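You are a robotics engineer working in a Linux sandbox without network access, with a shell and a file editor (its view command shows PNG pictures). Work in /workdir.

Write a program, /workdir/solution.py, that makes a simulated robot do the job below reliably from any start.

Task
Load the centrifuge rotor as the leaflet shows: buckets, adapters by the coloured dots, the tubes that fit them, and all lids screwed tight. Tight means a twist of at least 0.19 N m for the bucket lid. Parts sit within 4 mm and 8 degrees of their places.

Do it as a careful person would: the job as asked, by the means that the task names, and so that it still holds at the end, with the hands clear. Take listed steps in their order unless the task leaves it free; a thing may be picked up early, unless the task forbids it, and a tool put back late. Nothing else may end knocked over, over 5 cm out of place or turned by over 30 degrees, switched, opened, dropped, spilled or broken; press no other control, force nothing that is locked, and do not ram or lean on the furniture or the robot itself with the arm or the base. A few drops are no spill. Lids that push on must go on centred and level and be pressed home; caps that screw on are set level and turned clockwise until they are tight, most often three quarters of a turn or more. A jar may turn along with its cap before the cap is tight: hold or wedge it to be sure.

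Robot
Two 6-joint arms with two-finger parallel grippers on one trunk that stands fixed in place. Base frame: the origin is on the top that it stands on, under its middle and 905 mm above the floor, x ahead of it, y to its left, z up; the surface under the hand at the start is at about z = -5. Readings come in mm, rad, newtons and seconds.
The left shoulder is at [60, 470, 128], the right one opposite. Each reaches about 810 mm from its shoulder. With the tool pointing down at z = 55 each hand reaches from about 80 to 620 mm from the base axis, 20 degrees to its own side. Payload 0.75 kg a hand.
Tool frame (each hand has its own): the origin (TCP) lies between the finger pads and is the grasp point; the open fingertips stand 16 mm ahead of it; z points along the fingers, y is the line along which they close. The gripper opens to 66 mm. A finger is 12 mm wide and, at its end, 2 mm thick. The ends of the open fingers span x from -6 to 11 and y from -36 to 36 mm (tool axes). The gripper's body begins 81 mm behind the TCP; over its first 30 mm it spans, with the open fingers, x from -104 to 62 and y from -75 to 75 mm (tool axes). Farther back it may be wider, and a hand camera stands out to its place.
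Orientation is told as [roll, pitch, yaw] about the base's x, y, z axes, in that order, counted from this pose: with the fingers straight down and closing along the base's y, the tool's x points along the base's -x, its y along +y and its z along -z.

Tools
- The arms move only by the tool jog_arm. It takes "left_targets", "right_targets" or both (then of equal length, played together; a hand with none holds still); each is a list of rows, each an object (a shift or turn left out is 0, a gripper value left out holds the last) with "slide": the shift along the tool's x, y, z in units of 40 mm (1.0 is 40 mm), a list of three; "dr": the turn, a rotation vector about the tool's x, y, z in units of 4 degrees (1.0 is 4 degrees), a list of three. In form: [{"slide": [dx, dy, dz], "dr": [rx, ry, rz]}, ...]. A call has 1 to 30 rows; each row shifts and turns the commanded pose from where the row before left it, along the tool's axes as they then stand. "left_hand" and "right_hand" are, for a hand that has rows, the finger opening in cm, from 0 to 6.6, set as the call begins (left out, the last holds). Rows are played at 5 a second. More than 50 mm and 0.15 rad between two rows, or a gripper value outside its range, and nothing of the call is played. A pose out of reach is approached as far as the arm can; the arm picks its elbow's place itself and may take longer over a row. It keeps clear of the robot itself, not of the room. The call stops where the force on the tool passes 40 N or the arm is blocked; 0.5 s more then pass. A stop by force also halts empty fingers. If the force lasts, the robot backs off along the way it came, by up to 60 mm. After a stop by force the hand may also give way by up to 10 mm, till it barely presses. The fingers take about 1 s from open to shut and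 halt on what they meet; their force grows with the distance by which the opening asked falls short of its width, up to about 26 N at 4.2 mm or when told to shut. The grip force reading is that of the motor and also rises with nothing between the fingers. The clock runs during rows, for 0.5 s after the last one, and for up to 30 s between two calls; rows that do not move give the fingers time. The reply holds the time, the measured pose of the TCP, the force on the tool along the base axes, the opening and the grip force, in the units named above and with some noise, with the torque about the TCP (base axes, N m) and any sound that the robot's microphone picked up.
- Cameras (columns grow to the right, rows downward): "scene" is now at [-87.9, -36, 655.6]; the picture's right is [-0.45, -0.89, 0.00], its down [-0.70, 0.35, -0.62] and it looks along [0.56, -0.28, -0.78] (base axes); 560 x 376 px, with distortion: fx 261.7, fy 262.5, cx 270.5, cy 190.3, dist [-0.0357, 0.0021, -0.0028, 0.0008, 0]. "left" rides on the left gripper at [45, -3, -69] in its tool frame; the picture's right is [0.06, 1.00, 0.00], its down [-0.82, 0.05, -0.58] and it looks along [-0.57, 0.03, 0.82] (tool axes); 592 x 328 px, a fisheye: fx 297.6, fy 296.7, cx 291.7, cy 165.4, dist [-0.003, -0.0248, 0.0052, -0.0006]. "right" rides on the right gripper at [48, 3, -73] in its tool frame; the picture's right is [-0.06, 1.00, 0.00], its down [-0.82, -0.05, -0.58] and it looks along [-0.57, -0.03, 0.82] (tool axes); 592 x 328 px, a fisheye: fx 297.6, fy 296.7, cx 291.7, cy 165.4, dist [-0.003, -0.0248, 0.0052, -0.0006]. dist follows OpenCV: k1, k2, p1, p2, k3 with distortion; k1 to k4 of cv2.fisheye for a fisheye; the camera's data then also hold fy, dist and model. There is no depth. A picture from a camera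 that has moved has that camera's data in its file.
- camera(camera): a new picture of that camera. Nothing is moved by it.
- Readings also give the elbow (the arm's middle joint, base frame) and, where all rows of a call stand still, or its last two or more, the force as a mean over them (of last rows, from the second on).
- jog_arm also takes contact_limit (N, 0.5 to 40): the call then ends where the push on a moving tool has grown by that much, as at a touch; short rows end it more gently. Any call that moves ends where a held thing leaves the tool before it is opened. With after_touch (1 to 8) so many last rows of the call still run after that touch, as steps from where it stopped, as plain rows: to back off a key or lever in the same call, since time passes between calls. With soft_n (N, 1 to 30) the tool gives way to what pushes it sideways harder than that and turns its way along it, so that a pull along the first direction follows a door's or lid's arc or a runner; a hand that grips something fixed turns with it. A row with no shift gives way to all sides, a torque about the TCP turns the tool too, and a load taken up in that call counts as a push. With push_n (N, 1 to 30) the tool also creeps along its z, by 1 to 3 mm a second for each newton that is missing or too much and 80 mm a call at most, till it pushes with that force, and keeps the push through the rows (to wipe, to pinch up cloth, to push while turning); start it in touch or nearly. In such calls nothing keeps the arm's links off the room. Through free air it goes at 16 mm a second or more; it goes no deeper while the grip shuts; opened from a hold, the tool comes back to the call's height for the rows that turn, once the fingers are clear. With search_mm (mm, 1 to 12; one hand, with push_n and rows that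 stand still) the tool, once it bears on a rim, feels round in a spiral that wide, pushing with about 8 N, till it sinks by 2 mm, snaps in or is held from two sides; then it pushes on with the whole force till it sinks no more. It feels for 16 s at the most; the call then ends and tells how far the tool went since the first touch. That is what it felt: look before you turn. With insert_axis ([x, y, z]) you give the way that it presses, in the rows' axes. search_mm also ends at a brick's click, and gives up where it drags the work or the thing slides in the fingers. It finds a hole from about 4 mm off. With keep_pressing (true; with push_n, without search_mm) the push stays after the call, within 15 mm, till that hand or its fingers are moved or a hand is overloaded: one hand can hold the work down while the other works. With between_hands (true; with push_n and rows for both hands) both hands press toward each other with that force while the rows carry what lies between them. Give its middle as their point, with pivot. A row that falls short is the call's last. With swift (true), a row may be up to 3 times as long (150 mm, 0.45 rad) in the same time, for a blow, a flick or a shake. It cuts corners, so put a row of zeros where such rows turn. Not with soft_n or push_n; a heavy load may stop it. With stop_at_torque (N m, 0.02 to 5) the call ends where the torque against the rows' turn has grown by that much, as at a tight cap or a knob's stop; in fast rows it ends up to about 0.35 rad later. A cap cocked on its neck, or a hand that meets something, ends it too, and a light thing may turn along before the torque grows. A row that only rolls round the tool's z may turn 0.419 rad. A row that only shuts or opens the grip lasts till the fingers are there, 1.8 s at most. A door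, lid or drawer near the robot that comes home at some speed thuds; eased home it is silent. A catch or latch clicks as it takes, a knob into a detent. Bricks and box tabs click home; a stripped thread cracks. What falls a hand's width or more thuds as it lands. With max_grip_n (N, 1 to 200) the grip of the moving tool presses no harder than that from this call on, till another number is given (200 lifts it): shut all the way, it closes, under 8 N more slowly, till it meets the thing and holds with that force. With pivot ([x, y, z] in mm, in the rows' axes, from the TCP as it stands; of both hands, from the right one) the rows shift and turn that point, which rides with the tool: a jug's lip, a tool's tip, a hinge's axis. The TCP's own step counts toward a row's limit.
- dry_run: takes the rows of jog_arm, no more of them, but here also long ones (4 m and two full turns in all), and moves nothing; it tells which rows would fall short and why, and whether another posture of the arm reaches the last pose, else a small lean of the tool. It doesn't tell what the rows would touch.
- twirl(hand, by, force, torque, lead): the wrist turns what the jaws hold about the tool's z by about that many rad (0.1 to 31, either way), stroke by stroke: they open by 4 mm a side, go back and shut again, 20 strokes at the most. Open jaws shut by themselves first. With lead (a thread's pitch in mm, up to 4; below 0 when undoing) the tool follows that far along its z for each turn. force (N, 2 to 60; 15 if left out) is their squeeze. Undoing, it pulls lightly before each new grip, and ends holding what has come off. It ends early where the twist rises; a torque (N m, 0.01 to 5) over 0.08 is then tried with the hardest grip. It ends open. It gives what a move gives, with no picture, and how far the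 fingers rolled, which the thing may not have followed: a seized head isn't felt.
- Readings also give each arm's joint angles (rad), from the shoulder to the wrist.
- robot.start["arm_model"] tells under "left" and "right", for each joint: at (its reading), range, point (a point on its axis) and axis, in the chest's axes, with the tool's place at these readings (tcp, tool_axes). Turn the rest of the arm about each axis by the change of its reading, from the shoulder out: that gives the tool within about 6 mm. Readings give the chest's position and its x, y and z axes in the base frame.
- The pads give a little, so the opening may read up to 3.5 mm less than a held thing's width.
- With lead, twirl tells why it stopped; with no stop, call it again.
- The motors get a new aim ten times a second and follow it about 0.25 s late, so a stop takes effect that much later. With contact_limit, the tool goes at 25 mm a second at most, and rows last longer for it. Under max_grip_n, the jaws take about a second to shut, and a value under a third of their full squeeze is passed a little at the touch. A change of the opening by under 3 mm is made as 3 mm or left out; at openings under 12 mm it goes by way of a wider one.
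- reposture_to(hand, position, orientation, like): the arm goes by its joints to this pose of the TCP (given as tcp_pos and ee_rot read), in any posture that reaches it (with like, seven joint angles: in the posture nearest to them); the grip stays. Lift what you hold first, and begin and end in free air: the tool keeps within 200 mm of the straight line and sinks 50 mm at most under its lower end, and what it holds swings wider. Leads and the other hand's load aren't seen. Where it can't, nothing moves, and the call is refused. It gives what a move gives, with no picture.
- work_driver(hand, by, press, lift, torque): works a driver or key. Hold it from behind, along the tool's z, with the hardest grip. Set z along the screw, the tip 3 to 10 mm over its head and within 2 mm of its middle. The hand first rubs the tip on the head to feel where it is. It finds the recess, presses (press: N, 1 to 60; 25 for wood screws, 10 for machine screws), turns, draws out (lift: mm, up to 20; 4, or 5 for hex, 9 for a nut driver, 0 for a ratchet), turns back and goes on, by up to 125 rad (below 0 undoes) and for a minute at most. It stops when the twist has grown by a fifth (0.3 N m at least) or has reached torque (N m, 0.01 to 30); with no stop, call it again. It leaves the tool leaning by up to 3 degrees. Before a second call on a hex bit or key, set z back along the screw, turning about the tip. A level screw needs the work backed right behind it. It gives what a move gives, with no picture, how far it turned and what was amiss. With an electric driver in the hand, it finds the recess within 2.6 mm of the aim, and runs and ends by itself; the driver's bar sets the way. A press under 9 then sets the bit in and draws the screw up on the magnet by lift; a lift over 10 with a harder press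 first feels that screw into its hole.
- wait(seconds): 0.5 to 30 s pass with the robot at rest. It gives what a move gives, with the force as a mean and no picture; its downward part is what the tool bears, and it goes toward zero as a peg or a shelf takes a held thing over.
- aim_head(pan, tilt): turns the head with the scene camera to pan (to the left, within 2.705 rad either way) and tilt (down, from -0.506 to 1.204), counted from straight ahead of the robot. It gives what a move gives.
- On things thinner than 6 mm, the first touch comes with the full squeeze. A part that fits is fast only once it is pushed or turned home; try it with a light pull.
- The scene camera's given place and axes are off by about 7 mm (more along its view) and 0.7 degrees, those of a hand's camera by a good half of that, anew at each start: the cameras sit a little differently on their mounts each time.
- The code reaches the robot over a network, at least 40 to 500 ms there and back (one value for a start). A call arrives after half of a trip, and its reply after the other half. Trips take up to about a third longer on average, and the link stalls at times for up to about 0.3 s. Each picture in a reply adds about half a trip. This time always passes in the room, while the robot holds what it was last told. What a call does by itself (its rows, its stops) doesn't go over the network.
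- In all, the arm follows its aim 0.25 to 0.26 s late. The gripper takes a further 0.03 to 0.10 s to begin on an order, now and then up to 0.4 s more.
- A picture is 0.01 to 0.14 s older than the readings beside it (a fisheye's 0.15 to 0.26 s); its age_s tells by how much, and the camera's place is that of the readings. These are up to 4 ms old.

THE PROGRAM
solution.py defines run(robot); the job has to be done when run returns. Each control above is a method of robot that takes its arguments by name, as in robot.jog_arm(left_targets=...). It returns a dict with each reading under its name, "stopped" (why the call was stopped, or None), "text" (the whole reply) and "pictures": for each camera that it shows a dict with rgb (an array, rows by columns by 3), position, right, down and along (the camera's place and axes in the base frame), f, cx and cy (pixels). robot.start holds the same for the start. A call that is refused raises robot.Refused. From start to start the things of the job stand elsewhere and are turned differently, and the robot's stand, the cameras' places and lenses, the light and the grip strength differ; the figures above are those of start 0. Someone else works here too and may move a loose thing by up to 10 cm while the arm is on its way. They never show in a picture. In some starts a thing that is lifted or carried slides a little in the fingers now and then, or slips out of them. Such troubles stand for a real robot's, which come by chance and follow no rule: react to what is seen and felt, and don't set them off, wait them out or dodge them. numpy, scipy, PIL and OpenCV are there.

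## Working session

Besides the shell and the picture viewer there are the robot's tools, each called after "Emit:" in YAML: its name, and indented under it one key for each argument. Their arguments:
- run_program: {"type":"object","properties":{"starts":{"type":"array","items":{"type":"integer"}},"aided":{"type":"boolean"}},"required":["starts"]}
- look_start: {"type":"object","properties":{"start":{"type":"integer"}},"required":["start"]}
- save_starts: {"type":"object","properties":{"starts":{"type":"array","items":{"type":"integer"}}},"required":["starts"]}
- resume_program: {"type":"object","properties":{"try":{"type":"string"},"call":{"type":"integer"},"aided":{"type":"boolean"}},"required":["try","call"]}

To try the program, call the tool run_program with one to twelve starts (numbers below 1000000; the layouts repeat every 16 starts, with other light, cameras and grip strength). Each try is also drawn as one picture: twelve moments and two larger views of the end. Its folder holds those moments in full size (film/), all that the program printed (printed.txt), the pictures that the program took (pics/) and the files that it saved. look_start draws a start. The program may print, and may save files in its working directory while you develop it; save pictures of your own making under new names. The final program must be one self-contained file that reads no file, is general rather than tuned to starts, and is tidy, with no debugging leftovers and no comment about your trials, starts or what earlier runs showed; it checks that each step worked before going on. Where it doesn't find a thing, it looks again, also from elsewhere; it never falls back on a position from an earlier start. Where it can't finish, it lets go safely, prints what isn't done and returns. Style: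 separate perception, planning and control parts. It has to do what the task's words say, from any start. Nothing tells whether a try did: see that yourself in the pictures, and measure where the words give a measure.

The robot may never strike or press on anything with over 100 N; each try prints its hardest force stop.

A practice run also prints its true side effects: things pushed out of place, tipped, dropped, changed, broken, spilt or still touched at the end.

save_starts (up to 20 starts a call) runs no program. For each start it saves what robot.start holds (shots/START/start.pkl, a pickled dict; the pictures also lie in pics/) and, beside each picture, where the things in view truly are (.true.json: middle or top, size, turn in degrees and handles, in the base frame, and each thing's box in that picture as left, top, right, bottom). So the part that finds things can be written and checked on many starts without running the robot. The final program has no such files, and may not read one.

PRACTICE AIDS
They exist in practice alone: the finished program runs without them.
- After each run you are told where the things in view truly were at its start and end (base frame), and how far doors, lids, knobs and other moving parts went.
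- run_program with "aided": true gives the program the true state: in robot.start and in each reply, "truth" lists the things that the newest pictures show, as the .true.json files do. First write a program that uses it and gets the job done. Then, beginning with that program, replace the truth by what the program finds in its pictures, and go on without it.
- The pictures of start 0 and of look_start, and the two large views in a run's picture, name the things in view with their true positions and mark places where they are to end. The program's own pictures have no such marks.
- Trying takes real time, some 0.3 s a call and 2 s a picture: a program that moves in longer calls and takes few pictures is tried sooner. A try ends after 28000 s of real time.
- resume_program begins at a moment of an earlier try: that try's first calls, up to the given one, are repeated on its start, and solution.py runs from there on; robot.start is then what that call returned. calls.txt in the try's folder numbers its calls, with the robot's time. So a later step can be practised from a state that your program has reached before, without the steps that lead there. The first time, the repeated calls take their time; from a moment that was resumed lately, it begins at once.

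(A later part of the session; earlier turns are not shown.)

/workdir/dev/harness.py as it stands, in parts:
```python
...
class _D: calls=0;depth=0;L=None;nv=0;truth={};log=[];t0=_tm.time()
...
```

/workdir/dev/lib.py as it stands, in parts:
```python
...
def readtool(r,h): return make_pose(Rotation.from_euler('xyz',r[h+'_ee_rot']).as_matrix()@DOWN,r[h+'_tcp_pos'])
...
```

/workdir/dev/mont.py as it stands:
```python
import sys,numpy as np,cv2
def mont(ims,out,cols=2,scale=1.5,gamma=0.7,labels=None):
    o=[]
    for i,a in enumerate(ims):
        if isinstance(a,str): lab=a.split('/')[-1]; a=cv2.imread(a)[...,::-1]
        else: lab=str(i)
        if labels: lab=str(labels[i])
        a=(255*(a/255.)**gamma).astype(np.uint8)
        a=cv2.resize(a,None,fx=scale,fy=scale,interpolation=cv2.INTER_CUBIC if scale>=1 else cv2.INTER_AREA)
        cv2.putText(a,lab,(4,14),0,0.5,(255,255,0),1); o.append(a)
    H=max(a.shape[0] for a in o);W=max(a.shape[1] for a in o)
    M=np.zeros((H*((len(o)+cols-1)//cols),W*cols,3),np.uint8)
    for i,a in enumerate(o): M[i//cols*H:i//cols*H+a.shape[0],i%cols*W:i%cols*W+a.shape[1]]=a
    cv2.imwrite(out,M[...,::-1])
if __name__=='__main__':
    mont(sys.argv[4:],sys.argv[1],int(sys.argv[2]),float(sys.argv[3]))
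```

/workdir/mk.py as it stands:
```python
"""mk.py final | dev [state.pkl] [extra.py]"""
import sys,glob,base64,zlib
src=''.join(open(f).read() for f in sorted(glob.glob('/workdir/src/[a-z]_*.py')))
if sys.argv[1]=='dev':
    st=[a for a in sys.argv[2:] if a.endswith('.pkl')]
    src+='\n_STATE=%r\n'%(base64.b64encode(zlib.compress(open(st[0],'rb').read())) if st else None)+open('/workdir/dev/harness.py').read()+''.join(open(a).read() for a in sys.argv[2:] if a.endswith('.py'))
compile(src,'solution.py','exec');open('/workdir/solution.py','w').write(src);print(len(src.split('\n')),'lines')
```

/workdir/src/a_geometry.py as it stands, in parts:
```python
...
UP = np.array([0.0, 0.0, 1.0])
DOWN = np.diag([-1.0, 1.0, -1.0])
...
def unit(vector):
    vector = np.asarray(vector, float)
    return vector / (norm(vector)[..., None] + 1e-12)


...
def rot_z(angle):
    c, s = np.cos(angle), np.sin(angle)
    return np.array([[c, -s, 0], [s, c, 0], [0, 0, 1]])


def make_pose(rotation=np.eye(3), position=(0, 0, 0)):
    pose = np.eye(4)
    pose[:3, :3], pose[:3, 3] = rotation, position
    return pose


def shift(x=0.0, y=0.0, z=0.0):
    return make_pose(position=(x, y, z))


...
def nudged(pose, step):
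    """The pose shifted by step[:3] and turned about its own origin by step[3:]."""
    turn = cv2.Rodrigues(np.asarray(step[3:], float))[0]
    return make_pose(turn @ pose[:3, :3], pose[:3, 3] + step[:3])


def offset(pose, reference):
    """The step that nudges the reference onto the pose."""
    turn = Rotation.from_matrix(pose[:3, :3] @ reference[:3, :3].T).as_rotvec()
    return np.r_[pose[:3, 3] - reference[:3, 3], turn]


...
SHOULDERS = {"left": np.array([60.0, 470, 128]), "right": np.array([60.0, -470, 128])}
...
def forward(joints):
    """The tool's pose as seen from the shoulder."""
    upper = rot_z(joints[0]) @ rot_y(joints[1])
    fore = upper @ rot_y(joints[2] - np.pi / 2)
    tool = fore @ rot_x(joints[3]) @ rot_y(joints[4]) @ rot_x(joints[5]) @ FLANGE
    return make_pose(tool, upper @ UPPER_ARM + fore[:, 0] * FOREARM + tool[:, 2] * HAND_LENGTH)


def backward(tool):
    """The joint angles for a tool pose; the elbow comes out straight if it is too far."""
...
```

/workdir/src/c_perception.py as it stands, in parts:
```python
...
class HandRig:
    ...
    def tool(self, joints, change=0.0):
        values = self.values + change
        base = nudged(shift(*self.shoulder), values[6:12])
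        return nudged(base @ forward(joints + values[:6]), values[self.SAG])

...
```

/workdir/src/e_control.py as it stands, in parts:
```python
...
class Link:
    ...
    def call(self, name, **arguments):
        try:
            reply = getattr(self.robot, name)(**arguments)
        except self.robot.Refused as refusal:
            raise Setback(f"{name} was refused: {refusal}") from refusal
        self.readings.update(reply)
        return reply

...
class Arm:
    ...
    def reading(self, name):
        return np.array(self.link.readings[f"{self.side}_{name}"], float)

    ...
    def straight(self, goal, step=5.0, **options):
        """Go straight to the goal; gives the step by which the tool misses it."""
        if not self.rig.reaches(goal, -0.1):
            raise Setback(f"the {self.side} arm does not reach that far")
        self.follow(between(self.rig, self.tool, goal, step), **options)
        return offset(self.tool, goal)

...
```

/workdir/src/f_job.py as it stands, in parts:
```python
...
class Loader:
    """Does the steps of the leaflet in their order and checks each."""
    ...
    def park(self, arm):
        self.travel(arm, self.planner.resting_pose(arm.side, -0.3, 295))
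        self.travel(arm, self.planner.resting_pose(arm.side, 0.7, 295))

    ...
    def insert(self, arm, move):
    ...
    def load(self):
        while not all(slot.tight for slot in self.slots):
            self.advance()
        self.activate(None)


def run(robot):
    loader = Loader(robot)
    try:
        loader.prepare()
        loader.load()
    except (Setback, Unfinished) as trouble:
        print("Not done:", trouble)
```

View /workdir/start0/pics/000_scene.png

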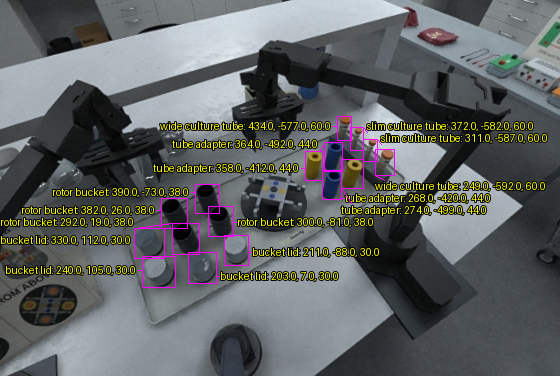

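```bash
cd /workdir && cat > dev/fr1.py <<'EOF'
import sys;sys.path.insert(0,'/workdir/dev')
exec(open('/workdir/dev/lib.py').read())
np.set_printoptions(precision=1,suppress=True,linewidth=250,formatter={'float':lambda x:'%6.1f'%x})
def jac(q):
    T=forward(q);return np.stack([offset(forward(q+1e-6*a),T)/1e-6 for a in np.eye(6)],1)
def series(run,side):
    log=pickle.load(open(f'/workdir/runs/{run}/log.pkl','rb'))
    s=int(run.split('start')[1]);st=pickle.load(open(f'/workdir/shots/{s}/start.pkl','rb'))
    sh=shift(*-SHOULDERS[side]);C=sh@readtool(st,side);q=backward(C);out=[]
    for e in log:
        if e[1]!='jog_arm' or side+'_targets' not in e[2]: continue
        cs=[backward(C)]
        for r in e[2][side+'_targets']:
            C=C@nudged(np.eye(4),np.r_[np.array(r.get('slide',[0,0,0]))*40,np.radians(np.array(r.get('dr',[0,0,0]))*4)]);cs.append(backward(C))
        r=e[3];q1=backward(sh@readtool(r,side))
        W=np.r_[r[side+'_wrist_force'],np.array(r[side+'_wrist_torque'])*1000]
        out.append(dict(call=e[0],q0=q,q1=q1,cs=np.array(cs),tau=jac(q1).T@W/1000,stopped=r['stopped'],w=r[side+'_grip_width'],t=r['time']));q=q1
        if r['stopped']: break
    return out
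if __name__=='__main__':
    for d in series(sys.argv[1],sys.argv[2]):
        print('%3d'%d['call'],'%2d'%(len(d['cs'])-3),'dc',(d['cs'][-1]-d['cs'][0])[:3]*1e3,'last',(d['cs'][-3]-d['cs'][-4])[:3]*1e3 if len(d['cs'])>3 else '','dq',(d['q1']-d['q0'])[:3]*1e3,'lag',(d['cs'][-1]-d['q1'])*1e3,'tau',-d['tau'][:3])
EOF
python3 dev/fr1.py 008_start0 right
```

```text
  5 10 dc [-379.8 -382.2  171.6] last [   0.0    0.0    0.0] dq [-383.6 -369.9  169.6] lag [   3.8  -12.3    1.9   -6.7    8.6   -2.3] tau [  -0.2   -0.1    3.5]
  6 13 dc [-995.6   33.8  -26.7] last [   0.0    0.0    0.0] dq [-1007.6   13.5   -6.3] lag [  15.8    8.0  -18.5  -17.6    0.4   11.5] tau [  -0.2   -0.7   -3.3]
  9 13 dc [1019.8    2.4    7.2] last [   0.0    0.0    0.0] dq [1027.5   -8.3    5.5] lag [   8.1   18.7  -16.8   -9.5    6.2    3.7] tau [   0.2   -0.6   -3.4]
 10 11 dc [ 361.7  220.5  211.8] last [  -0.2    4.3   20.5] dq [ 370.9  224.7  193.4] lag [  -1.1   14.5    1.6    0.9    1.9   -4.6] tau [   0.0    1.4    1.2]
 12 11 dc [-468.8  -75.5  253.6] last [  -0.0    2.6    5.0] dq [-467.8  -73.1  250.0] lag [  -2.1   12.1    5.2   -4.1   -2.2    2.2] tau [  -0.1    1.4    1.3]
 14 16 dc [ 619.5    5.2 -168.7] last [   0.0    0.0    0.0] dq [ 618.9    7.4 -158.7] lag [  -1.5    9.9   -4.9    0.5    0.3   -4.4] tau [   1.0   -0.1   -1.8]
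 16 13 dc [-169.7  422.8 -507.9] last [   0.0    0.0    0.0] dq [-168.9  422.1 -505.1] lag [  -2.3   10.6   -7.7    0.6    5.2   -3.4] tau [   0.1   -0.8   -3.9]
 18 13 dc [-303.0   -0.3  100.6] last [   0.0   -0.0    2.0] dq [-302.2    1.5   86.1] lag [  -3.1    8.8    6.7    2.2   -0.9    2.0] tau [   0.0    1.3    1.4]
 20 16 dc [ 346.1    6.0 -117.7] last [   0.0    0.0    0.0] dq [ 341.5    5.7 -107.2] lag [   1.5    9.1   -3.8    3.9    5.1    3.6] tau [   0.1   -0.3   -3.3]
 22 16 dc [ 334.4    5.8   98.9] last [   0.0    0.0    0.0] dq [ 336.6    5.3   90.8] lag [  -0.6    9.6    4.3    2.7    3.7    1.1] tau [   0.5    1.0   -0.5]
 24 12 dc [-310.9  -13.3  -90.3] last [   0.0    0.0    0.0] dq [-308.9  -14.8  -79.0] lag [  -2.6   11.0   -7.0   -0.3   -2.6    2.0] tau [  -0.3   -0.8   -4.0]
 26 13 dc [-140.2 -468.6  535.5] last [   0.0    0.0    0.0] dq [-138.2 -443.9  525.3] lag [  -4.6  -13.7    3.1    6.1    3.7   -7.6] tau [   0.2    0.0    3.7]
 28 18 dc [ 688.8  -45.7  267.3] last [   0.0    0.0    0.0] dq [ 688.4  -67.2  265.2] lag [  -4.2    7.8    5.2    7.3   -6.7  -12.0] tau [   0.2    0.9    0.9]
 30 11 dc [-266.9  698.8 -960.4] last [   0.0    0.0    0.0] dq [-266.3  696.8 -945.6] lag [  -4.8    9.9   -9.6   11.7    3.7   -7.8] tau [  -0.3   -1.3   -4.7]
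 32  5 dc [   0.6   18.8   93.3] last [   0.1    4.1   14.2] dq [  -1.0   22.7   72.3] lag [  -3.3    6.0   11.5    7.8   -6.6   -7.7] tau [   0.2    2.1    1.7]
 34  5 dc [   0.3   20.0   49.9] last [   0.1    3.8    9.5] dq [  -1.7   19.2   50.0] lag [  -1.2    6.7   11.3    4.4   -6.3   -4.2] tau [  -0.3    2.1    1.7]
 35 -1 dc [   0.0    0.0    0.0] last  dq [   0.1   -1.5    3.4] lag [  -1.4    8.2    7.9    4.0   -0.3   -4.4] tau [  -0.1    2.2    0.7]
 36  4 dc [  -0.7  -56.4  -66.4] last [  -0.1   -5.7  -12.5] dq [  -0.3   -9.6  -52.2] lag [  -1.8  -38.5   -6.3    6.0    3.6   -3.3] tau [  -0.4   -3.5   -1.6]
 38 14 dc [-342.5 -671.8  650.3] last [   0.0    0.0    0.0] dq [-338.8 -690.6  638.2] lag [  -5.5  -19.7    5.7    5.2    1.0   -6.1] tau [  -0.3   -0.5    3.4]
 39  3 dc [  14.1   47.5   24.7] last [   3.5    7.5    7.7] dq [   1.9   15.6   25.1] lag [   6.7   12.2    5.3   -4.2    1.3    7.6] tau [   0.3    0.7    0.8]
 41  3 dc [  12.2   16.4   25.8] last [   4.1    5.7    8.2] dq [  14.6   15.3   26.7] lag [   4.3   13.3    4.3   -3.7    0.6    1.5] tau [   0.3    1.2    1.3]
 42  2 dc [  -7.7    9.6   19.0] last [  -1.2    4.9    9.0] dq [  -2.8   12.8   16.8] lag [  -0.6   10.1    6.5   -3.2    0.4    0.6] tau [  -0.2    0.7    0.8]
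 43  2 dc [  -0.0   11.6   24.0] last [  -0.0    4.5   12.5] dq [   2.1   10.9   24.8] lag [  -2.7   10.8    5.7    3.6   -0.8   -1.3] tau [   0.2    1.0    1.0]
 44  5 dc [   0.8   28.6   47.3] last [  -0.0    5.7    9.2] dq [  -1.0   33.0   43.0] lag [  -0.9    6.3   10.0    3.1   -3.8   -6.2] tau [   0.2    1.0    1.1]
 45  3 dc [  -0.0   19.0   25.1] last [  -0.0    4.5    9.6] dq [   4.4   14.7   29.1] lag [  -5.4   10.6    6.0    2.6   -0.8   -8.4] tau [  -0.1    0.9    0.8]
 46  2 dc [  -0.3   16.4   18.8] last [  -2.2    7.6    9.3] dq [  -6.0   11.3   11.7] lag [   0.3   15.7   13.1   -4.9  -13.5   -0.7] tau [   0.1    3.7    2.6]
 47 -1 dc [   0.0    0.0    0.0] last  dq [   2.9    4.9    6.4] lag [  -2.6   10.8    6.7    2.3    3.3   -6.6] tau [   0.3    1.4    1.3]
 48  6 dc [   6.2  -96.0 -112.1] last [   0.6   -8.6  -15.3] dq [   4.7  -64.4 -100.1] lag [  -1.1  -20.9   -5.3    4.8    3.8   -1.7] tau [   0.0   -2.0   -1.3]
 50 17 dc [ 432.3 1009.4 -1445.7] last [   0.0    0.0    0.0] dq [ 431.3  990.4 -1459.5] lag [  -0.1   -1.8    8.4    9.9   -3.9   -0.6] tau [   0.9   -3.3   -6.0]
 52  5 dc [   0.2  -51.1  161.0] last [   0.1   -3.2   26.2] dq [   1.9   -6.7  149.7] lag [  -1.8  -46.2   19.6    7.5  -11.4   -6.1] tau [  -0.4    1.7    6.0]
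 54  3 dc [  -6.3  -16.1   76.5] last [  -0.8   -4.7   24.3] dq [  -2.9  -20.0   84.0] lag [  -5.2  -42.3   12.1    8.3   -8.0   -7.1] tau [  -0.5    1.5    6.0]
 55  5 dc [  -0.5   29.6 -163.1] last [  -0.1    2.7  -35.1] dq [  -2.1   -0.0 -166.5] lag [  -3.6  -12.7   15.5    9.2  -10.2    0.2] tau [  -0.2   -2.6   -5.0]
 56  4 dc [   7.9  -34.3   99.7] last [   1.3    0.3   20.1] dq [   4.4   -7.2   95.1] lag [  -0.1  -39.9   20.2    7.8  -11.3   -0.9] tau [  -0.2    1.7    5.2]
 58  5 dc [  -6.4   42.5   63.7] last [   0.1    2.9   11.3] dq [  -0.5   -2.3   71.6] lag [  -5.9    4.9   12.3   11.9   -5.1   -1.8] tau [  -0.6    2.9    2.0]
 59  5 dc [  -1.7    8.1 -164.8] last [  -0.1    4.4  -35.1] dq [  -4.1   18.4 -166.7] lag [  -3.5   -5.4   14.2    7.7   -9.8   -0.9] tau [  -0.2   -0.9   -2.9]
 60  3 dc [   7.9  -39.2   99.2] last [   1.0   -2.5   27.2] dq [   3.0   -3.9   84.5] lag [   1.4  -40.7   28.9   10.1  -17.6    3.2] tau [   0.1    2.5    5.3]
 62  5 dc [   0.3   -0.5   71.4] last [   0.1    0.2   13.2] dq [   0.5   -2.1   75.9] lag [   1.2  -39.0   24.4    3.6  -16.8    1.5] tau [  -0.1    2.4    5.7]
 63 -1 dc [   0.0    0.0    0.0] last  dq [   1.2   -3.9   14.3] lag [   0.0  -35.2   10.1    8.7   -6.7   -0.4] tau [  -0.0    1.2    1.5]
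 64  4 dc [  -0.7   -8.3  -86.6] last [  -0.1   -1.1  -18.8] dq [  -0.5    1.5  -72.0] lag [  -0.2  -45.0   -4.5    8.4    1.8   -0.9] tau [   0.3   -4.0   -1.7]
 66 13 dc [-398.8 -560.6  710.8] last [   0.0    0.0    0.0] dq [-396.8 -577.3  705.8] lag [  -2.2  -28.3    0.6   -0.0    2.1   -1.1] tau [  -0.2   -0.4    4.2]
 67  3 dc [  16.6   43.4   18.7] last [   4.4    5.3    4.0] dq [   8.7    8.4   10.5] lag [   5.8    6.6    8.8   -5.5   -3.3    6.3] tau [   0.4    1.4    1.0]
 69  3 dc [   3.8   12.9   26.5] last [   1.3    4.5    8.6] dq [   8.8    8.9   30.4] lag [   0.7   10.7    5.0    0.1    0.2    5.1] tau [   0.2    1.2    1.3]
 70  2 dc [  -9.1   10.0   17.1] last [  -2.5    5.1    7.5] dq [  -6.7   14.1   12.0] lag [  -1.7    6.6   10.1    2.7   -2.7   -0.0] tau [  -0.3    1.3    1.2]
 71  2 dc [   6.7    8.3   22.7] last [   0.9    2.2   12.8] dq [   4.2   10.0   20.3] lag [   0.8    4.8   12.6    1.5   -8.0    1.6] tau [   0.3    1.4    1.2]
 72  5 dc [  -6.0   20.4   44.0] last [   0.0    3.3    9.5] dq [  -2.0   16.0   48.2] lag [  -3.1    9.2    8.5    7.5   -4.2   -7.2] tau [  -0.7    1.4    1.3]
 73  3 dc [   0.0   13.5   22.9] last [   0.0    4.3    7.8] dq [  -0.1   14.7   22.0] lag [  -3.0    8.1    9.4    7.4   -4.7   -7.7] tau [  -0.1    1.6    1.3]
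 74  2 dc [   0.0   11.6   17.0] last [   0.0    4.9    9.2] dq [   0.7    9.7   13.0] lag [  -3.7   10.0   13.4    7.9  -10.6   -7.5] tau [  -0.2    5.0    4.1]
 75 -1 dc [   0.0    0.0    0.0] last  dq [  -0.1    0.1    4.5] lag [  -3.7    9.9    8.9    8.2   -1.0   -5.7] tau [  -0.3    1.8    1.9]
 76  5 dc [  -0.1  -74.9 -104.6] last [  -0.0   -7.3  -17.3] dq [  -2.4  -38.9  -86.3] lag [  -1.4  -26.0   -9.4    4.4    5.1    0.3] tau [  -0.1   -2.7   -1.5]
 78  9 dc [ 144.8  436.7 -670.3] last [   0.0    0.0    0.0] dq [ 141.9  412.6 -691.5] lag [   1.5   -2.0   11.9    5.7   -9.0   -3.8] tau [   0.3   -2.6   -5.5]
 80  5 dc [  -7.3  -30.1  126.8] last [   0.0    0.2   21.1] dq [  -1.7   -5.2  131.6] lag [  -4.1  -26.9    7.0    8.0   -0.8   -3.8] tau [  -0.3    1.5    4.9]
 82  5 dc [  -0.4   48.8   49.2] last [   0.0    3.6    8.0] dq [  -3.5   18.4   47.3] lag [  -0.9    3.5    8.9    7.7   -5.9    1.4] tau [  -0.0   -0.0   -2.4]
 83  5 dc [   6.3  -56.6 -132.8] last [  -0.1   -2.8  -26.9] dq [   4.2   -7.6 -134.6] lag [   1.1  -45.6   10.6    6.2  -12.0   -0.2] tau [   0.2   -3.3   -1.4]
 84  3 dc [  -6.5   -8.4   83.5] last [   0.1   -2.2   23.6] dq [  -3.2  -12.4   76.7] lag [  -2.2  -41.6   17.5   -0.1  -13.6    5.8] tau [  -0.4    1.3    5.8]
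 86  6 dc [   6.9   50.3   53.0] last [   0.0    3.5    8.1] dq [   2.1    1.7   58.5] lag [   2.6    7.0   11.9    3.9   -8.4   -4.9] tau [   0.2    2.6    1.8]
 87  4 dc [  -7.5  -41.4 -130.0] last [  -0.1   -0.3  -31.5] dq [  -1.3    4.1 -120.6] lag [  -3.5  -38.6    2.5    7.5   -3.1    2.0] tau [  -0.3   -3.5   -1.8]
 88  3 dc [   0.2   -2.0   77.4] last [   0.1    0.2   19.6] dq [  -2.3   -2.2   65.0] lag [  -1.1  -38.3   14.8    3.1   -9.0    3.1] tau [  -0.2    0.8    5.0]
 90  5 dc [   7.2   48.2   49.7] last [   0.0    3.4    9.0] dq [   6.4    5.9   44.9] lag [  -0.3    4.0   19.6    6.6  -14.2   -3.7] tau [  -0.1    2.8    1.9]
 91  4 dc [  -9.4  -48.5 -123.3] last [  -1.2   -1.9  -29.3] dq [  -7.1   -9.6  -98.5] lag [  -2.5  -34.9   -5.2    1.6    2.6    2.3] tau [  -0.3   -3.7   -1.6]
```

```bash
cd /workdir && cat > dev/x_fric.py <<'EOF'

def run(robot):
    L=Loader(robot);_D.L=L;arm=L.arms['right'];rec=[]
    L.park(L.arms['left'])
    def note(tag,d):
        r=L.link.readings;rec.append((tag,d,r['time'],arm.joints,arm.reading('joint angles'),arm.reading('wrist_force'),arm.reading('wrist_torque')))
    def rows(tag,d,n,hold=0):
        R=arm.tool[:3,:3] if tag!='same' else rows.R
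        L.link.call('jog_arm',right_targets=[{'slide':(R0.T@np.array(d,float)/40).tolist()}]*n+[{}]*hold);note(tag,np.array(d,float)*n)
    def wait(n=3):
        for _ in range(n): L.link.call('wait',seconds=0.5);note('wait',np.zeros(3))
    for pos in ((330,-250,260),(380,-100,240)):
        R0=rot_z(0.6)@DOWN
        arm.straight(make_pose(R0,pos),20);note('start',np.zeros(3));wait()
        rows('d20',(0,0,-5),4);wait()
        for _ in range(20): rows('d1',(0,0,-1),1)
        wait()
        for _ in range(6): rows('d5',(0,0,-5),1);wait(2)
        for _ in range(3): rows('d10slow',(0,0,-1),10);wait(2)
        rows('zero',(0,0,0),5);rows('zero',(0,0,0),5);rows('zero',(0,0,0),5)
        rad=unit(np.r_[np.array(pos[:2])-SHOULDERS['right'][:2],0]);tan=np.cross(UP,rad)
        for v,nm in ((tan,'tan'),(rad,'rad')):
            for s in (1,-1):
                for _ in range(20): rows(nm,s*0.5*v,1)
                wait(1)
        for _ in range(30): rows('u1',(0,0,1),1)
        wait(1)
    _pk.dump(rec,open('rec.pkl','wb'))
EOF
python3 mk.py dev dev/x_fric.py
```

```text
1561 lines
```

Emit:
run_program:
  starts: [0]
  aided: true

```text
start 0: the program ran to its end; ended at 339 s after 356 calls; force stops 0; side effects: none; picture: runs/009_start0/film.png
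truly, at the start (base frame, mm): rotor bucket middle [300.0, -81.0, 38.0], turned 5.0 degrees; tube adapter middle [268.0, -420.0, 44.0], turned -85.0 degrees; wide culture tube middle [249.0, -592.0, 60.0], turned -85.0 degrees; rotor bucket middle [292.0, 19.0, 38.0], turned 5.0 degrees; tube adapter middle [358.0, -412.0, 44.0], turned -85.0 degrees; slim culture tube middle [311.0, -587.0, 60.0], turned -85.0 degrees; rotor bucket middle [390.0, -73.0, 38.0], turned 5.0 degrees; tube adapter middle [364.0, -492.0, 44.0], turned -85.0 degrees; wide culture tube middle [434.0, -577.0, 60.0], turned -85.0 degrees; rotor bucket middle [382.0, 26.0, 38.0], turned 5.0 degrees; tube adapter middle [274.0, -499.0, 44.0], turned -85.0 degrees; slim culture tube middle [372.0, -582.0, 60.0], turned -85.0 degrees; bucket lid middle [211.0, -88.0, 30.0], turned -85.0 degrees; bucket lid middle [203.0, 7.0, 30.0], turned -85.0 degrees; bucket lid middle [240.0, 105.0, 30.0], turned -85.0 degrees; bucket lid middle [330.0, 112.0, 30.0], turned -85.0 degrees
truly, at the end (base frame, mm): rotor bucket middle [300.0, -81.0, 38.0], turned 5.0 degrees; tube adapter middle [268.0, -420.0, 44.0], turned -85.0 degrees; wide culture tube middle [249.0, -592.0, 60.0], turned -85.0 degrees; rotor bucket middle [292.0, 19.0, 38.0], turned 5.0 degrees; tube adapter middle [358.0, -412.0, 44.0], turned -85.0 degrees; slim culture tube middle [311.0, -587.0, 60.0], turned -85.0 degrees; rotor bucket middle [390.0, -73.0, 38.0], turned 5.0 degrees; tube adapter middle [364.0, -492.0, 44.0], turned -85.0 degrees; rotor bucket middle [382.0, 26.0, 38.0], turned 5.0 degrees; tube adapter middle [274.0, -499.0, 44.0], turned -85.0 degrees; slim culture tube middle [372.0, -582.0, 60.0], turned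 -85.0 degrees; bucket lid middle [211.0, -88.0, 30.0], turned -85.0 degrees; bucket lid middle [203.0, 7.0, 30.0], turned -85.0 degrees; bucket lid middle [240.0, 105.0, 30.0], turned -85.0 degrees; bucket lid middle [330.0, 112.0, 30.0], turned -85.0 degrees; centrifuge rotor middle [314.0, -250.0, 35.0], turned -85.0 degrees
   3  go l 19 [286.8 401.  294.4] err [-2.5  1.9 -0.6] [-0.9 -0.  -0.2] q6 1 F [ 9.4 -4.9  5.9] Tz 0.07 w 65.9
   4  go l 13 [244.2 629.2 292.8] err [ 0.6  4.6 -2.2] [-0.9 -0.1  0.4] q6 1 F [-4.1 -5.4 -6.7] Tz 0.05 w 65.9
   5  go r 5 [ 329.7 -248.8  258.2] err [-0.3  1.2 -1.8] [-0.3  0.1 -0.2] q6 5 F [ 2.8  1.7 -7.5] Tz -0.04 w 65.9
 181  go r 9 [381.1 -99.4 239.3] err [ 1.1  0.6 -0.7] [-0.6 -0.2 -0.2] q6 15 F [-13.4 -17.4 -10.7] Tz 0.04 w 65.9
```

```bash
cd /workdir && cat > dev/fr2.py <<'EOF'
import sys;sys.path.insert(0,'/workdir/dev')
exec(open('/workdir/dev/lib.py').read())
np.set_printoptions(precision=1,suppress=True,linewidth=250,formatter={'float':lambda x:'%5.1f'%x})
rec=pickle.load(open('/workdir/runs/009_start0/rec.pkl','rb'))
a,b=int(sys.argv[1]),int(sys.argv[2])
for i,(tag,d,t,q,qr,F,T) in enumerate(rec):
    if tag=='start': C=forward(q);q0=q;qp=q
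    C=shift(*d)@C
    if a<=i<b: print(i,tag[:5],'%.1f'%t,'e',offset(forward(q),C)[:3],'dq',(q-qp)*1e3,'F',F)
    qp=q
EOF
python3 dev/fr2.py 0 145
```

```text
0 start 10.8 e [  0.0   0.0   0.0] dq [  0.0   0.0   0.0   0.0   0.0   0.0] F [  2.8   1.7  -7.5]
1 wait 11.9 e [  0.0   0.0   0.0] dq [  0.0   0.0   0.0   0.0   0.0   0.0] F [  2.9   1.6  -6.7]
2 wait 13.1 e [  0.0  -0.0   0.1] dq [  0.0   0.0  -0.4  -0.0   0.3  -0.0] F [  1.7   2.0  -6.0]
3 wait 14.2 e [  0.0  -0.0   0.1] dq [  0.0   0.0   0.0   0.0   0.0   0.0] F [  2.1   1.3  -6.0]
4 d20 15.6 e [  0.9   1.6   4.9] dq [ -0.7  -1.4  52.5   4.5 -56.4  -7.3] F [ 10.9   9.0   5.3]
5 wait 16.7 e [  0.4   1.2   4.6] dq [  0.0  -2.2   3.5  -0.0  -1.4   0.0] F [ 11.0   8.5   5.5]
6 wait 17.8 e [  0.4   1.2   4.6] dq [  0.0   0.0   0.0   0.0   0.0   0.0] F [ 10.7   8.2   5.5]
7 wait 19.0 e [  0.4   1.2   4.6] dq [  0.0   0.0   0.0   0.0   0.0   0.0] F [ 10.9   9.0   6.0]
8 d1 19.8 e [  0.7   1.5   5.6] dq [  0.2   0.1  -0.1  -0.2  -2.0  -1.8] F [  9.7   8.6   6.1]
9 d1 20.6 e [  0.1   1.3   4.9] dq [  0.6  -0.9   6.7   0.2  -3.8   0.6] F [ 10.6   8.3   4.4]
10 d1 21.4 e [  0.4   1.5   5.2] dq [  0.0  -0.9   3.4  -0.2  -5.5   0.0] F [ 10.1   8.9   5.4]
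11 d1 22.3 e [  0.4   1.4   5.0] dq [ -0.3   0.3   3.6   0.1  -3.0  -0.3] F [ 10.9   8.6   4.5]
12 d1 23.1 e [  0.4   1.4   5.6] dq [  0.0  -0.7   2.2  -0.1  -2.4   0.0] F [  9.5   8.9   5.1]
13 d1 23.9 e [  0.5   1.5   6.2] dq [  0.0   0.4   0.8  -0.0  -1.3   0.0] F [  9.5   8.1   6.0]
14 d1 24.8 e [  0.6   1.8   5.8] dq [  0.5   0.8   3.8  -0.0  -4.5   0.5] F [  9.3   7.9   5.4]
15 d1 25.6 e [  0.7   1.7   5.5] dq [ -0.4  -0.0   4.4   0.0  -4.3  -0.4] F [  9.2   8.1   4.9]
16 d1 26.4 e [  0.4   1.3   5.0] dq [ -0.4  -1.0   6.2   0.1  -4.2  -1.4] F [ 10.2   9.8   4.6]
17 d1 27.2 e [  0.7   1.5   5.2] dq [ -0.1   0.5   2.1  -0.1  -3.6  -0.1] F [  9.4   8.4   4.9]
18 d1 28.1 e [  0.7   1.7   5.7] dq [  0.4   0.4   1.2  -0.0  -1.6   0.4] F [ 10.2   8.4   5.5]
19 d1 28.9 e [ -0.1   1.1   4.6] dq [ -0.0  -1.4   8.6   0.2  -4.2  -0.0] F [  9.5  10.1   5.2]
20 d1 29.7 e [  0.0   1.2   5.2] dq [  0.1  -0.9   2.3  -0.2  -3.5   0.1] F [  9.4   9.1   5.5]
21 d1 30.5 e [  0.2   1.2   5.3] dq [ -0.4   0.5   2.4   0.0  -2.9  -0.4] F [  9.6   9.5   4.6]
22 d1 31.4 e [  0.2   1.2   5.3] dq [  0.0   0.0   3.3   0.0  -3.3  -0.0] F [ 10.1   9.1   4.9]
23 d1 32.2 e [  0.5   1.5   6.3] dq [  0.3  -0.6   0.7  -0.2  -3.1   0.3] F [  9.4   7.1   4.4]
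24 d1 33.0 e [  0.2   1.2   5.6] dq [ -0.3   0.6   4.9   0.2  -2.6  -1.3] F [ 10.0   7.4   5.3]
25 d1 33.9 e [  0.2   1.1   5.4] dq [ -0.2  -0.2   4.2   0.0  -4.0  -0.2] F [  9.5   8.8   4.5]
26 d1 34.7 e [ -0.1   1.1   5.3] dq [  0.5  -0.7   4.5  -0.0  -3.8   0.5] F [ 10.5   8.0   5.4]
27 d1 35.5 e [  0.2   1.4   5.9] dq [  0.2   0.1   1.2  -0.2  -3.3   0.2] F [ 10.0   8.0   5.3]
28 wait 36.6 e [  0.0   1.3   5.5] dq [  0.1  -0.7   2.1  -0.0  -1.4   0.1] F [  9.4   7.5   5.5]
29 wait 37.7 e [  0.0   1.3   5.5] dq [  0.0   0.0   0.0   0.0   0.0   0.0] F [ 10.0   8.5   4.4]
30 wait 38.9 e [  0.0   1.3   5.5] dq [  0.0   0.0   0.0   0.0   0.0   0.0] F [  9.2   8.2   4.4]
31 d5 39.7 e [  0.3   1.2   6.5] dq [ -0.7   0.3  13.0  -0.1 -14.3  -0.7] F [  9.7   7.2   4.8]
32 wait 40.8 e [  0.3   1.2   6.4] dq [  0.0   0.0   0.3   0.0  -0.3  -0.0] F [  8.6   8.0   4.3]
33 wait 41.9 e [  0.3   1.2   6.4] dq [  0.0   0.0   0.0   0.0   0.0   0.0] F [  9.6   8.0   5.9]
34 d5 42.7 e [  0.3   1.5   6.6] dq [  0.8   0.0  16.0  -0.2 -18.0   1.7] F [  8.9   8.1   4.6]
35 wait 43.9 e [  0.2   1.4   6.2] dq [ -0.1   0.9   0.3   0.2   0.8  -0.1] F [ 10.1   8.0   5.1]
36 wait 45.0 e [  0.2   1.4   6.2] dq [  0.0   0.0   0.0   0.0   0.0   0.0] F [  8.7   7.9   4.6]
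37 d5 45.8 e [  0.3   1.5   6.8] dq [  0.1   0.0  14.7  -0.2 -16.7   0.1] F [  9.1   7.2   4.4]
38 wait 46.9 e [  0.3   1.5   6.7] dq [  0.0   0.0   0.3   0.0  -0.3  -0.0] F [  8.4   6.9   4.8]
39 wait 48.0 e [  0.3   1.5   6.7] dq [  0.0   0.0   0.0   0.0   0.0   0.0] F [  8.2   8.0   4.1]
40 d5 48.9 e [  0.1   1.2   6.9] dq [ -0.3   0.1  16.0   0.0 -16.0  -0.3] F [  8.4   6.6   3.7]
41 wait 50.0 e [  0.0   1.2   6.7] dq [  0.2  -0.2   0.9  -0.0  -0.7   0.2] F [  8.0   7.1   4.1]
42 wait 51.1 e [  0.0   1.2   6.7] dq [  0.0   0.0   0.0   0.0   0.0   0.0] F [  9.1   5.9   4.0]
43 d5 51.9 e [  0.3   1.6   8.5] dq [  0.5  -0.1  10.8  -0.3 -14.7  -0.5] F [  7.9   5.2   5.1]
44 wait 53.0 e [  0.3   1.6   8.4] dq [  0.0   0.0   0.3   0.0  -0.3  -0.0] F [  7.3   6.1   3.7]
45 wait 54.2 e [  0.3   1.6   8.4] dq [  0.0   0.0   0.0   0.0   0.0   0.0] F [  6.3   5.9   4.1]
46 d5 55.0 e [ -0.3   1.2   8.2] dq [  0.2  -0.6  18.1  -0.0 -17.5   0.2] F [  7.2   6.7   4.6]
47 wait 56.1 e [ -0.3   1.2   8.1] dq [  0.0   0.0   0.3   0.0  -0.3  -0.0] F [  7.3   6.1   5.5]
48 wait 57.2 e [ -0.3   1.2   8.1] dq [  0.0   0.0   0.0   0.0   0.0   0.0] F [  7.0   7.0   3.7]
49 d10sl 59.9 e [ -0.1   1.1  10.2] dq [ -1.4  -1.1  27.9   1.5 -33.9  -0.7] F [  6.1   4.8   4.8]
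50 wait 61.0 e [ -0.1   1.1  10.1] dq [  0.0   0.0   0.3   0.0  -0.3  -0.0] F [  5.2   4.0   3.8]
51 wait 62.1 e [ -0.1   1.1  10.1] dq [  0.0   0.0   0.0   0.0   0.0   0.0] F [  6.0   4.7   3.6]
52 d10sl 64.7 e [  0.1   1.3  12.5] dq [  0.8   2.2  23.1  -1.4 -29.2   1.0] F [  2.4   2.4   4.1]
53 wait 65.8 e [  0.1   1.3  12.5] dq [  0.0   0.0   0.0   0.0   0.0   0.0] F [  2.2   2.3   4.6]
54 wait 67.0 e [  0.1   1.3  12.5] dq [  0.0   0.0   0.0   0.0   0.0   0.0] F [  2.2   2.8   4.7]
55 d10sl 69.6 e [ -0.5   1.0  14.7] dq [  0.7  -1.4  28.1  -0.5 -32.7   0.8] F [  1.6   1.8   4.5]
56 wait 70.7 e [ -0.5   1.0  14.7] dq [  0.0   0.0   0.0   0.0   0.0   0.0] F [  1.9   3.0   4.9]
57 wait 71.8 e [ -0.5   1.0  14.6] dq [  0.0   0.1   0.3   0.0  -0.3  -0.0] F [  1.7   1.9   4.5]
58 zero 73.5 e [ -0.5   1.0  14.6] dq [  0.0   0.0   0.0   0.0   0.0   0.0] F [  2.5   2.3   4.5]
59 zero 75.1 e [ -0.5   1.0  14.6] dq [  0.0   0.0   0.0   0.0   0.0   0.0] F [  1.8   3.2   4.2]
60 zero 76.7 e [ -0.5   1.0  14.6] dq [  0.0   0.0   0.0   0.0   0.0   0.0] F [  1.4   1.7   4.9]
61 tan 77.6 e [ -0.2   0.6  14.6] dq [  0.0   0.0   0.0   0.0   0.0   0.0] F [  0.1   1.4   3.1]
62 tan 78.4 e [  0.1   0.2  14.6] dq [  0.0   0.0   0.0   0.0   0.0   0.0] F [  2.1   1.8   4.5]
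63 tan 79.2 e [  0.4  -0.2  14.6] dq [  0.0   0.0   0.0   0.0   0.0   0.0] F [  3.4   1.1   4.2]
64 tan 80.0 e [  0.1   0.1  14.4] dq [  2.9  -0.2   0.9  -0.1  -0.7   2.9] F [  0.6  -0.7   3.0]
65 tan 80.9 e [  0.4  -0.2  14.4] dq [  0.0   0.0   0.0   0.0   0.0   0.0] F [  0.0  -0.6   3.9]
66 tan 81.7 e [  0.7  -0.6  14.3] dq [  0.0   0.1   0.3   0.0  -0.3  -0.0] F [  1.3   0.0   3.1]
67 tan 82.5 e [  0.2   0.1  14.7] dq [  4.0   0.0  -1.4  -0.1   1.4   4.0] F [  0.4  -0.8   3.3]
68 tan 83.4 e [  0.5  -0.3  14.6] dq [  0.0   0.1   0.3   0.0  -0.3  -0.0] F [ -0.6  -0.6   4.1]
69 tan 84.2 e [  0.5  -0.4  14.7] dq [  1.2  -0.2  -0.1  -0.0   0.3   1.2] F [ -1.2  -1.8   2.1]
70 tan 85.0 e [  0.4  -0.3  14.4] dq [  2.1  -0.0   1.0  -0.1  -1.0   2.1] F [ -1.1  -2.2   3.0]
71 tan 85.8 e [  0.4  -0.3  14.4] dq [  1.5   0.1  -0.1  -0.0   0.0   1.5] F [ -0.7  -2.4   3.0]
72 tan 86.7 e [  0.2  -0.4  14.8] dq [  1.6  -0.9  -0.4  -0.0   1.2   1.6] F [ -1.3  -2.8   2.4]
73 tan 87.5 e [  0.3  -0.4  14.8] dq [  1.0   0.1  -0.2  -0.0   0.0   1.0] F [ -0.7  -1.6   2.2]
74 tan 88.3 e [  0.3  -0.4  14.6] dq [  1.5   0.2   0.4  -0.0  -0.6   1.5] F [ -0.8  -2.7   2.3]
75 tan 89.2 e [  0.4  -0.6  14.6] dq [  0.8  -0.1   0.1  -0.0  -0.0   0.8] F [ -1.1  -2.1   3.1]
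76 tan 90.0 e [  0.3  -0.5  14.4] dq [  2.1  -0.1   0.7  -0.1  -0.7   2.1] F [ -4.6  -4.7   0.1]
77 tan 90.9 e [  0.2  -0.2  14.3] dq [  1.1   0.4  -0.1   2.0  -0.5   0.7] F [ -4.2  -4.8   1.6]
78 tan 91.8 e [  0.3  -0.4  14.3] dq [  0.8  -0.1   0.1  -0.0  -0.0   0.8] F [ -1.0  -1.0   2.6]
79 tan 92.6 e [  0.4  -0.6  14.3] dq [  0.8  -0.1   0.1  -0.0  -0.0   0.8] F [ -1.3  -1.6   3.1]
80 tan 93.4 e [  0.1  -0.2  14.5] dq [  2.9   0.1  -0.8  -0.1   0.7   5.0] F [ -4.3  -4.7   0.9]
81 wait 94.5 e [  0.1  -0.2  14.5] dq [  0.0   0.0   0.0   0.0   0.0   0.0] F [ -3.3  -4.3   0.6]
82 tan 95.4 e [ -0.2   0.2  14.5] dq [  0.0   0.0   0.0   0.0   0.0   0.0] F [ -4.2  -5.4   0.3]
83 tan 96.2 e [ -0.5   0.6  14.5] dq [  0.0   0.0   0.0   0.0   0.0   0.0] F [ -1.9  -2.9   0.9]
84 tan 97.0 e [ -0.8   1.0  14.5] dq [  0.0   0.0   0.0   0.0   0.0   0.0] F [ -2.9  -1.9   1.1]
85 tan 97.8 e [ -1.1   1.4  14.5] dq [  0.0   0.0   0.0   0.0   0.0   0.0] F [ -4.2  -3.5   1.7]
86 tan 98.7 e [ -1.5   1.8  14.5] dq [ -0.0   0.0  -0.0   0.1   0.0  -2.0] F [ -1.5  -0.1   3.0]
87 tan 99.5 e [ -1.1   1.1  14.5] dq [ -3.8  -0.6   0.7   0.1  -0.1  -3.8] F [ -2.6  -1.7   1.5]
88 tan 100.3 e [ -1.4   1.5  14.5] dq [  0.0   0.0   0.0   0.0   0.0   0.0] F [ -3.0  -0.7   2.4]
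89 tan 101.2 e [ -0.8   1.2  14.4] dq [ -1.9   1.1  -1.0  -2.0   0.1  -1.4] F [ -1.5  -1.4   2.6]
90 tan 102.0 e [ -1.0   1.6  14.4] dq [ -0.2   0.2  -0.3   0.0   0.0  -0.2] F [ -2.3  -1.3   1.9]
91 tan 102.8 e [ -0.9   1.3  14.4] dq [ -2.3  -0.5   0.6   0.1  -0.1  -2.3] F [ -3.3  -0.9   2.1]
92 tan 103.7 e [ -1.3   1.6  14.4] dq [ -0.2  -0.2   0.2   0.0  -0.0  -0.2] F [ -2.9  -1.0   2.6]
93 tan 104.5 e [ -1.0   1.3  14.5] dq [ -2.7  -0.0  -0.3   0.1   0.3  -2.7] F [ -2.2  -1.8   1.8]
94 tan 105.3 e [ -1.2   1.7  14.5] dq [ -0.2   0.2  -0.3   0.0   0.0  -0.2] F [ -1.3  -0.6   2.6]
95 tan 106.1 e [ -1.5   2.1  14.5] dq [  0.0   0.0   0.0   0.0   0.0   0.0] F [ -2.2  -0.5   3.1]
96 tan 107.0 e [ -1.2   1.6  14.5] dq [ -3.1  -0.4   0.5   0.1  -0.1  -3.1] F [  0.4   1.2   3.3]
97 tan 107.8 e [ -1.5   1.9  14.5] dq [  0.0   0.0   0.0   0.0   0.0   0.0] F [  1.0   1.1   3.1]
98 tan 108.6 e [ -0.8   1.4  14.6] dq [ -4.1   0.8  -1.3   0.1   0.5  -4.1] F [  0.7   1.4   3.7]
99 tan 109.5 e [ -1.1   1.8  14.6] dq [  0.0   0.0   0.0   0.0   0.0   0.0] F [  0.2   2.2   3.4]
100 tan 110.3 e [ -1.4   2.2  14.6] dq [  0.0   0.0   0.0   0.0   0.0   0.0] F [  0.0   1.6   4.4]
101 tan 111.1 e [ -0.7   1.3  14.5] dq [ -4.8  -0.1   0.5   0.1  -0.4  -4.8] F [  0.8   1.2   3.9]
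102 wait 112.2 e [ -0.7   1.3  14.5] dq [  0.0   0.0   0.0   0.0   0.0   0.0] F [ -0.2   1.8   3.6]
103 rad 113.1 e [ -1.0   0.9  14.5] dq [ -0.4   0.0  -0.1   0.0   0.0  -0.4] F [ -1.5   0.2   3.0]
104 rad 113.9 e [ -1.4   0.6  14.5] dq [  0.0   0.0   0.0   0.0   0.0   0.0] F [ -1.1   0.4   2.1]
105 rad 114.7 e [ -1.8   0.3  14.5] dq [  0.0   0.0   0.0   0.0   0.0   0.0] F [ -5.5  -2.2   2.0]
106 rad 115.5 e [ -2.2  -0.1  14.5] dq [  0.0   0.0   0.0   0.0   0.0   0.0] F [ -3.5  -1.7   0.9]
107 rad 116.4 e [ -2.3  -0.5  13.2] dq [ -1.4   3.6   0.1   1.4   0.2  -2.7] F [ -8.0  -4.7  -2.8]
108 rad 117.2 e [ -2.7  -0.9  13.2] dq [ -0.2  -0.2   0.2   0.0  -0.0  -0.2] F [ -7.6  -4.8  -2.8]
109 rad 118.0 e [ -2.7  -0.9  12.4] dq [ -0.2   3.4  -1.3   0.2  -0.1  -0.2] F [ -8.3  -5.7  -2.7]
110 rad 118.9 e [ -3.1  -1.2  12.4] dq [  0.0   0.0   0.0   0.0   0.0   0.0] F [ -8.8  -6.9  -3.8]
111 rad 119.7 e [ -3.1  -1.1  12.7] dq [  0.2   1.6  -2.9  -0.0   1.3   0.2] F [ -9.8  -6.6  -3.7]
112 rad 120.5 e [ -3.4  -1.2  11.8] dq [  0.5   2.1   0.6   0.1  -1.7   1.4] F [ -9.3  -6.8  -2.1]
113 rad 121.4 e [ -3.1  -1.0  12.5] dq [  0.5   1.1  -3.6  -1.2   0.6   0.8] F [ -8.8  -6.7  -2.6]
114 rad 122.2 e [ -3.5  -1.2  12.5] dq [  0.2   0.2  -0.2  -0.0   0.0   0.2] F [ -8.7  -7.0  -2.8]
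115 rad 123.0 e [ -2.6  -0.7  13.0] dq [ -0.4   3.6  -6.0  -0.1   1.3  -0.4] F [ -9.2  -6.3  -4.6]
116 rad 123.8 e [ -2.9  -0.9  12.9] dq [  0.0   0.5  -0.3  -0.0  -0.2   0.0] F [ -8.6  -6.5  -2.4]
117 rad 124.7 e [ -2.5  -0.4  12.8] dq [  0.3   3.7  -4.0  -0.0   0.3   0.3] F [ -8.6  -6.5  -4.0]
118 rad 125.5 e [ -2.6  -0.8  12.8] dq [ -0.5   0.7  -0.9   0.0   0.1  -0.5] F [ -9.6  -6.6  -3.6]
119 rad 126.4 e [ -3.0  -1.1  12.8] dq [  0.0   0.0   0.0   0.0   0.0   0.0] F [ -9.3  -6.9  -4.3]
120 rad 127.2 e [ -2.3  -0.5  12.7] dq [  0.1   3.4  -3.6  -0.2  -1.7   0.1] F [ -8.8  -7.0  -4.8]
121 rad 128.1 e [ -2.3  -0.8  12.7] dq [ -0.7   1.0  -1.2   0.0   0.2  -0.7] F [ -9.3  -5.9  -4.6]
122 rad 128.9 e [ -2.2  -1.0  12.4] dq [ -0.7   1.6  -0.9   0.0  -0.7  -0.7] F [ -9.5  -6.0  -3.4]
123 wait 130.0 e [ -2.2  -1.0  12.4] dq [  0.0   0.0   0.0   0.0   0.0   0.0] F [ -9.1  -6.6  -3.4]
124 rad 130.8 e [ -1.8  -0.7  12.4] dq [  0.0   0.0   0.0   0.0   0.0   0.0] F [ -9.1  -7.1  -3.9]
125 rad 131.7 e [ -1.4  -0.4  12.4] dq [  0.0   0.0   0.0   0.0   0.0   0.0] F [ -6.7  -4.8  -1.9]
126 rad 132.5 e [ -1.0  -0.1  12.4] dq [  0.0   0.0   0.0   0.0   0.0   0.0] F [ -6.7  -4.3  -1.2]
127 rad 133.3 e [ -0.5   0.2  12.4] dq [ -0.2   0.2  -0.3   0.0   0.0  -0.2] F [ -0.9  -0.7   0.7]
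128 rad 134.2 e [ -0.1   0.6  12.4] dq [  0.0   0.0   0.0   0.0   0.0   0.0] F [ -1.5  -1.0   0.4]
129 rad 135.0 e [  0.3   0.9  12.4] dq [  0.0   0.0   0.0   0.0   0.0   0.0] F [  2.0   1.6   2.2]
130 rad 135.8 e [  0.7   1.2  12.4] dq [  0.0   0.0   0.0   0.0   0.0   0.0] F [  1.5   2.2   2.8]
131 rad 136.6 e [  1.0   1.5  12.3] dq [  0.0   0.1   0.3   0.0  -0.3  -0.0] F [  1.6   1.8   2.7]
132 rad 137.5 e [  0.6   1.2  11.4] dq [ -0.1  -0.1   3.1   0.3   1.0  -0.1] F [  4.9   3.2   3.8]
133 rad 138.3 e [  1.0   1.5  11.4] dq [  0.0   0.0   0.0   0.0   0.0   0.0] F [  5.1   3.8   3.5]
134 rad 139.1 e [  0.8   1.3  10.4] dq [ -0.4  -0.1   3.5   0.3  -0.4  -1.4] F [  5.8   4.1   4.0]
135 rad 139.9 e [  1.2   1.6  10.4] dq [  0.0   0.0   0.0   0.0   0.0   0.0] F [  6.5   4.8   2.8]
136 rad 140.8 e [  1.0   1.5   9.5] dq [  0.1   0.2   2.8   0.2   0.0   1.0] F [  7.3   5.7   3.2]
137 rad 141.6 e [  1.4   1.8   9.5] dq [  0.0   0.0   0.0   0.0   0.0   0.0] F [  6.5   5.4   3.5]
138 rad 142.4 e [  1.2   1.4   8.3] dq [ -0.1   0.5   3.5  -0.7   0.1   0.1] F [  8.0   6.4   2.6]
139 rad 143.3 e [  0.9   1.3   7.6] dq [  0.1   0.1   2.3   0.3   0.6  -1.0] F [  7.6   6.1   2.6]
140 rad 144.1 e [  1.2   1.7   7.5] dq [  0.2  -0.2   0.6  -0.0  -0.4   0.2] F [  9.3   7.1   2.7]
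141 rad 144.9 e [  0.9   1.3   6.5] dq [ -0.5   0.1   3.3   0.3   0.6   0.5] F [  9.1   7.7   3.2]
142 rad 145.8 e [  1.4   1.6   6.2] dq [ -0.1  -0.8   2.0  -0.2  -3.2  -0.1] F [  9.5   7.6   2.5]
143 rad 146.6 e [  1.8   1.9   6.2] dq [  0.0   0.0   0.0   0.0   0.0   0.0] F [  8.6   6.6   2.8]
144 wait 147.7 e [  1.8   1.9   6.2] dq [  0.0   0.0   0.0   0.0   0.0   0.0] F [  8.2   7.3   2.5]
```

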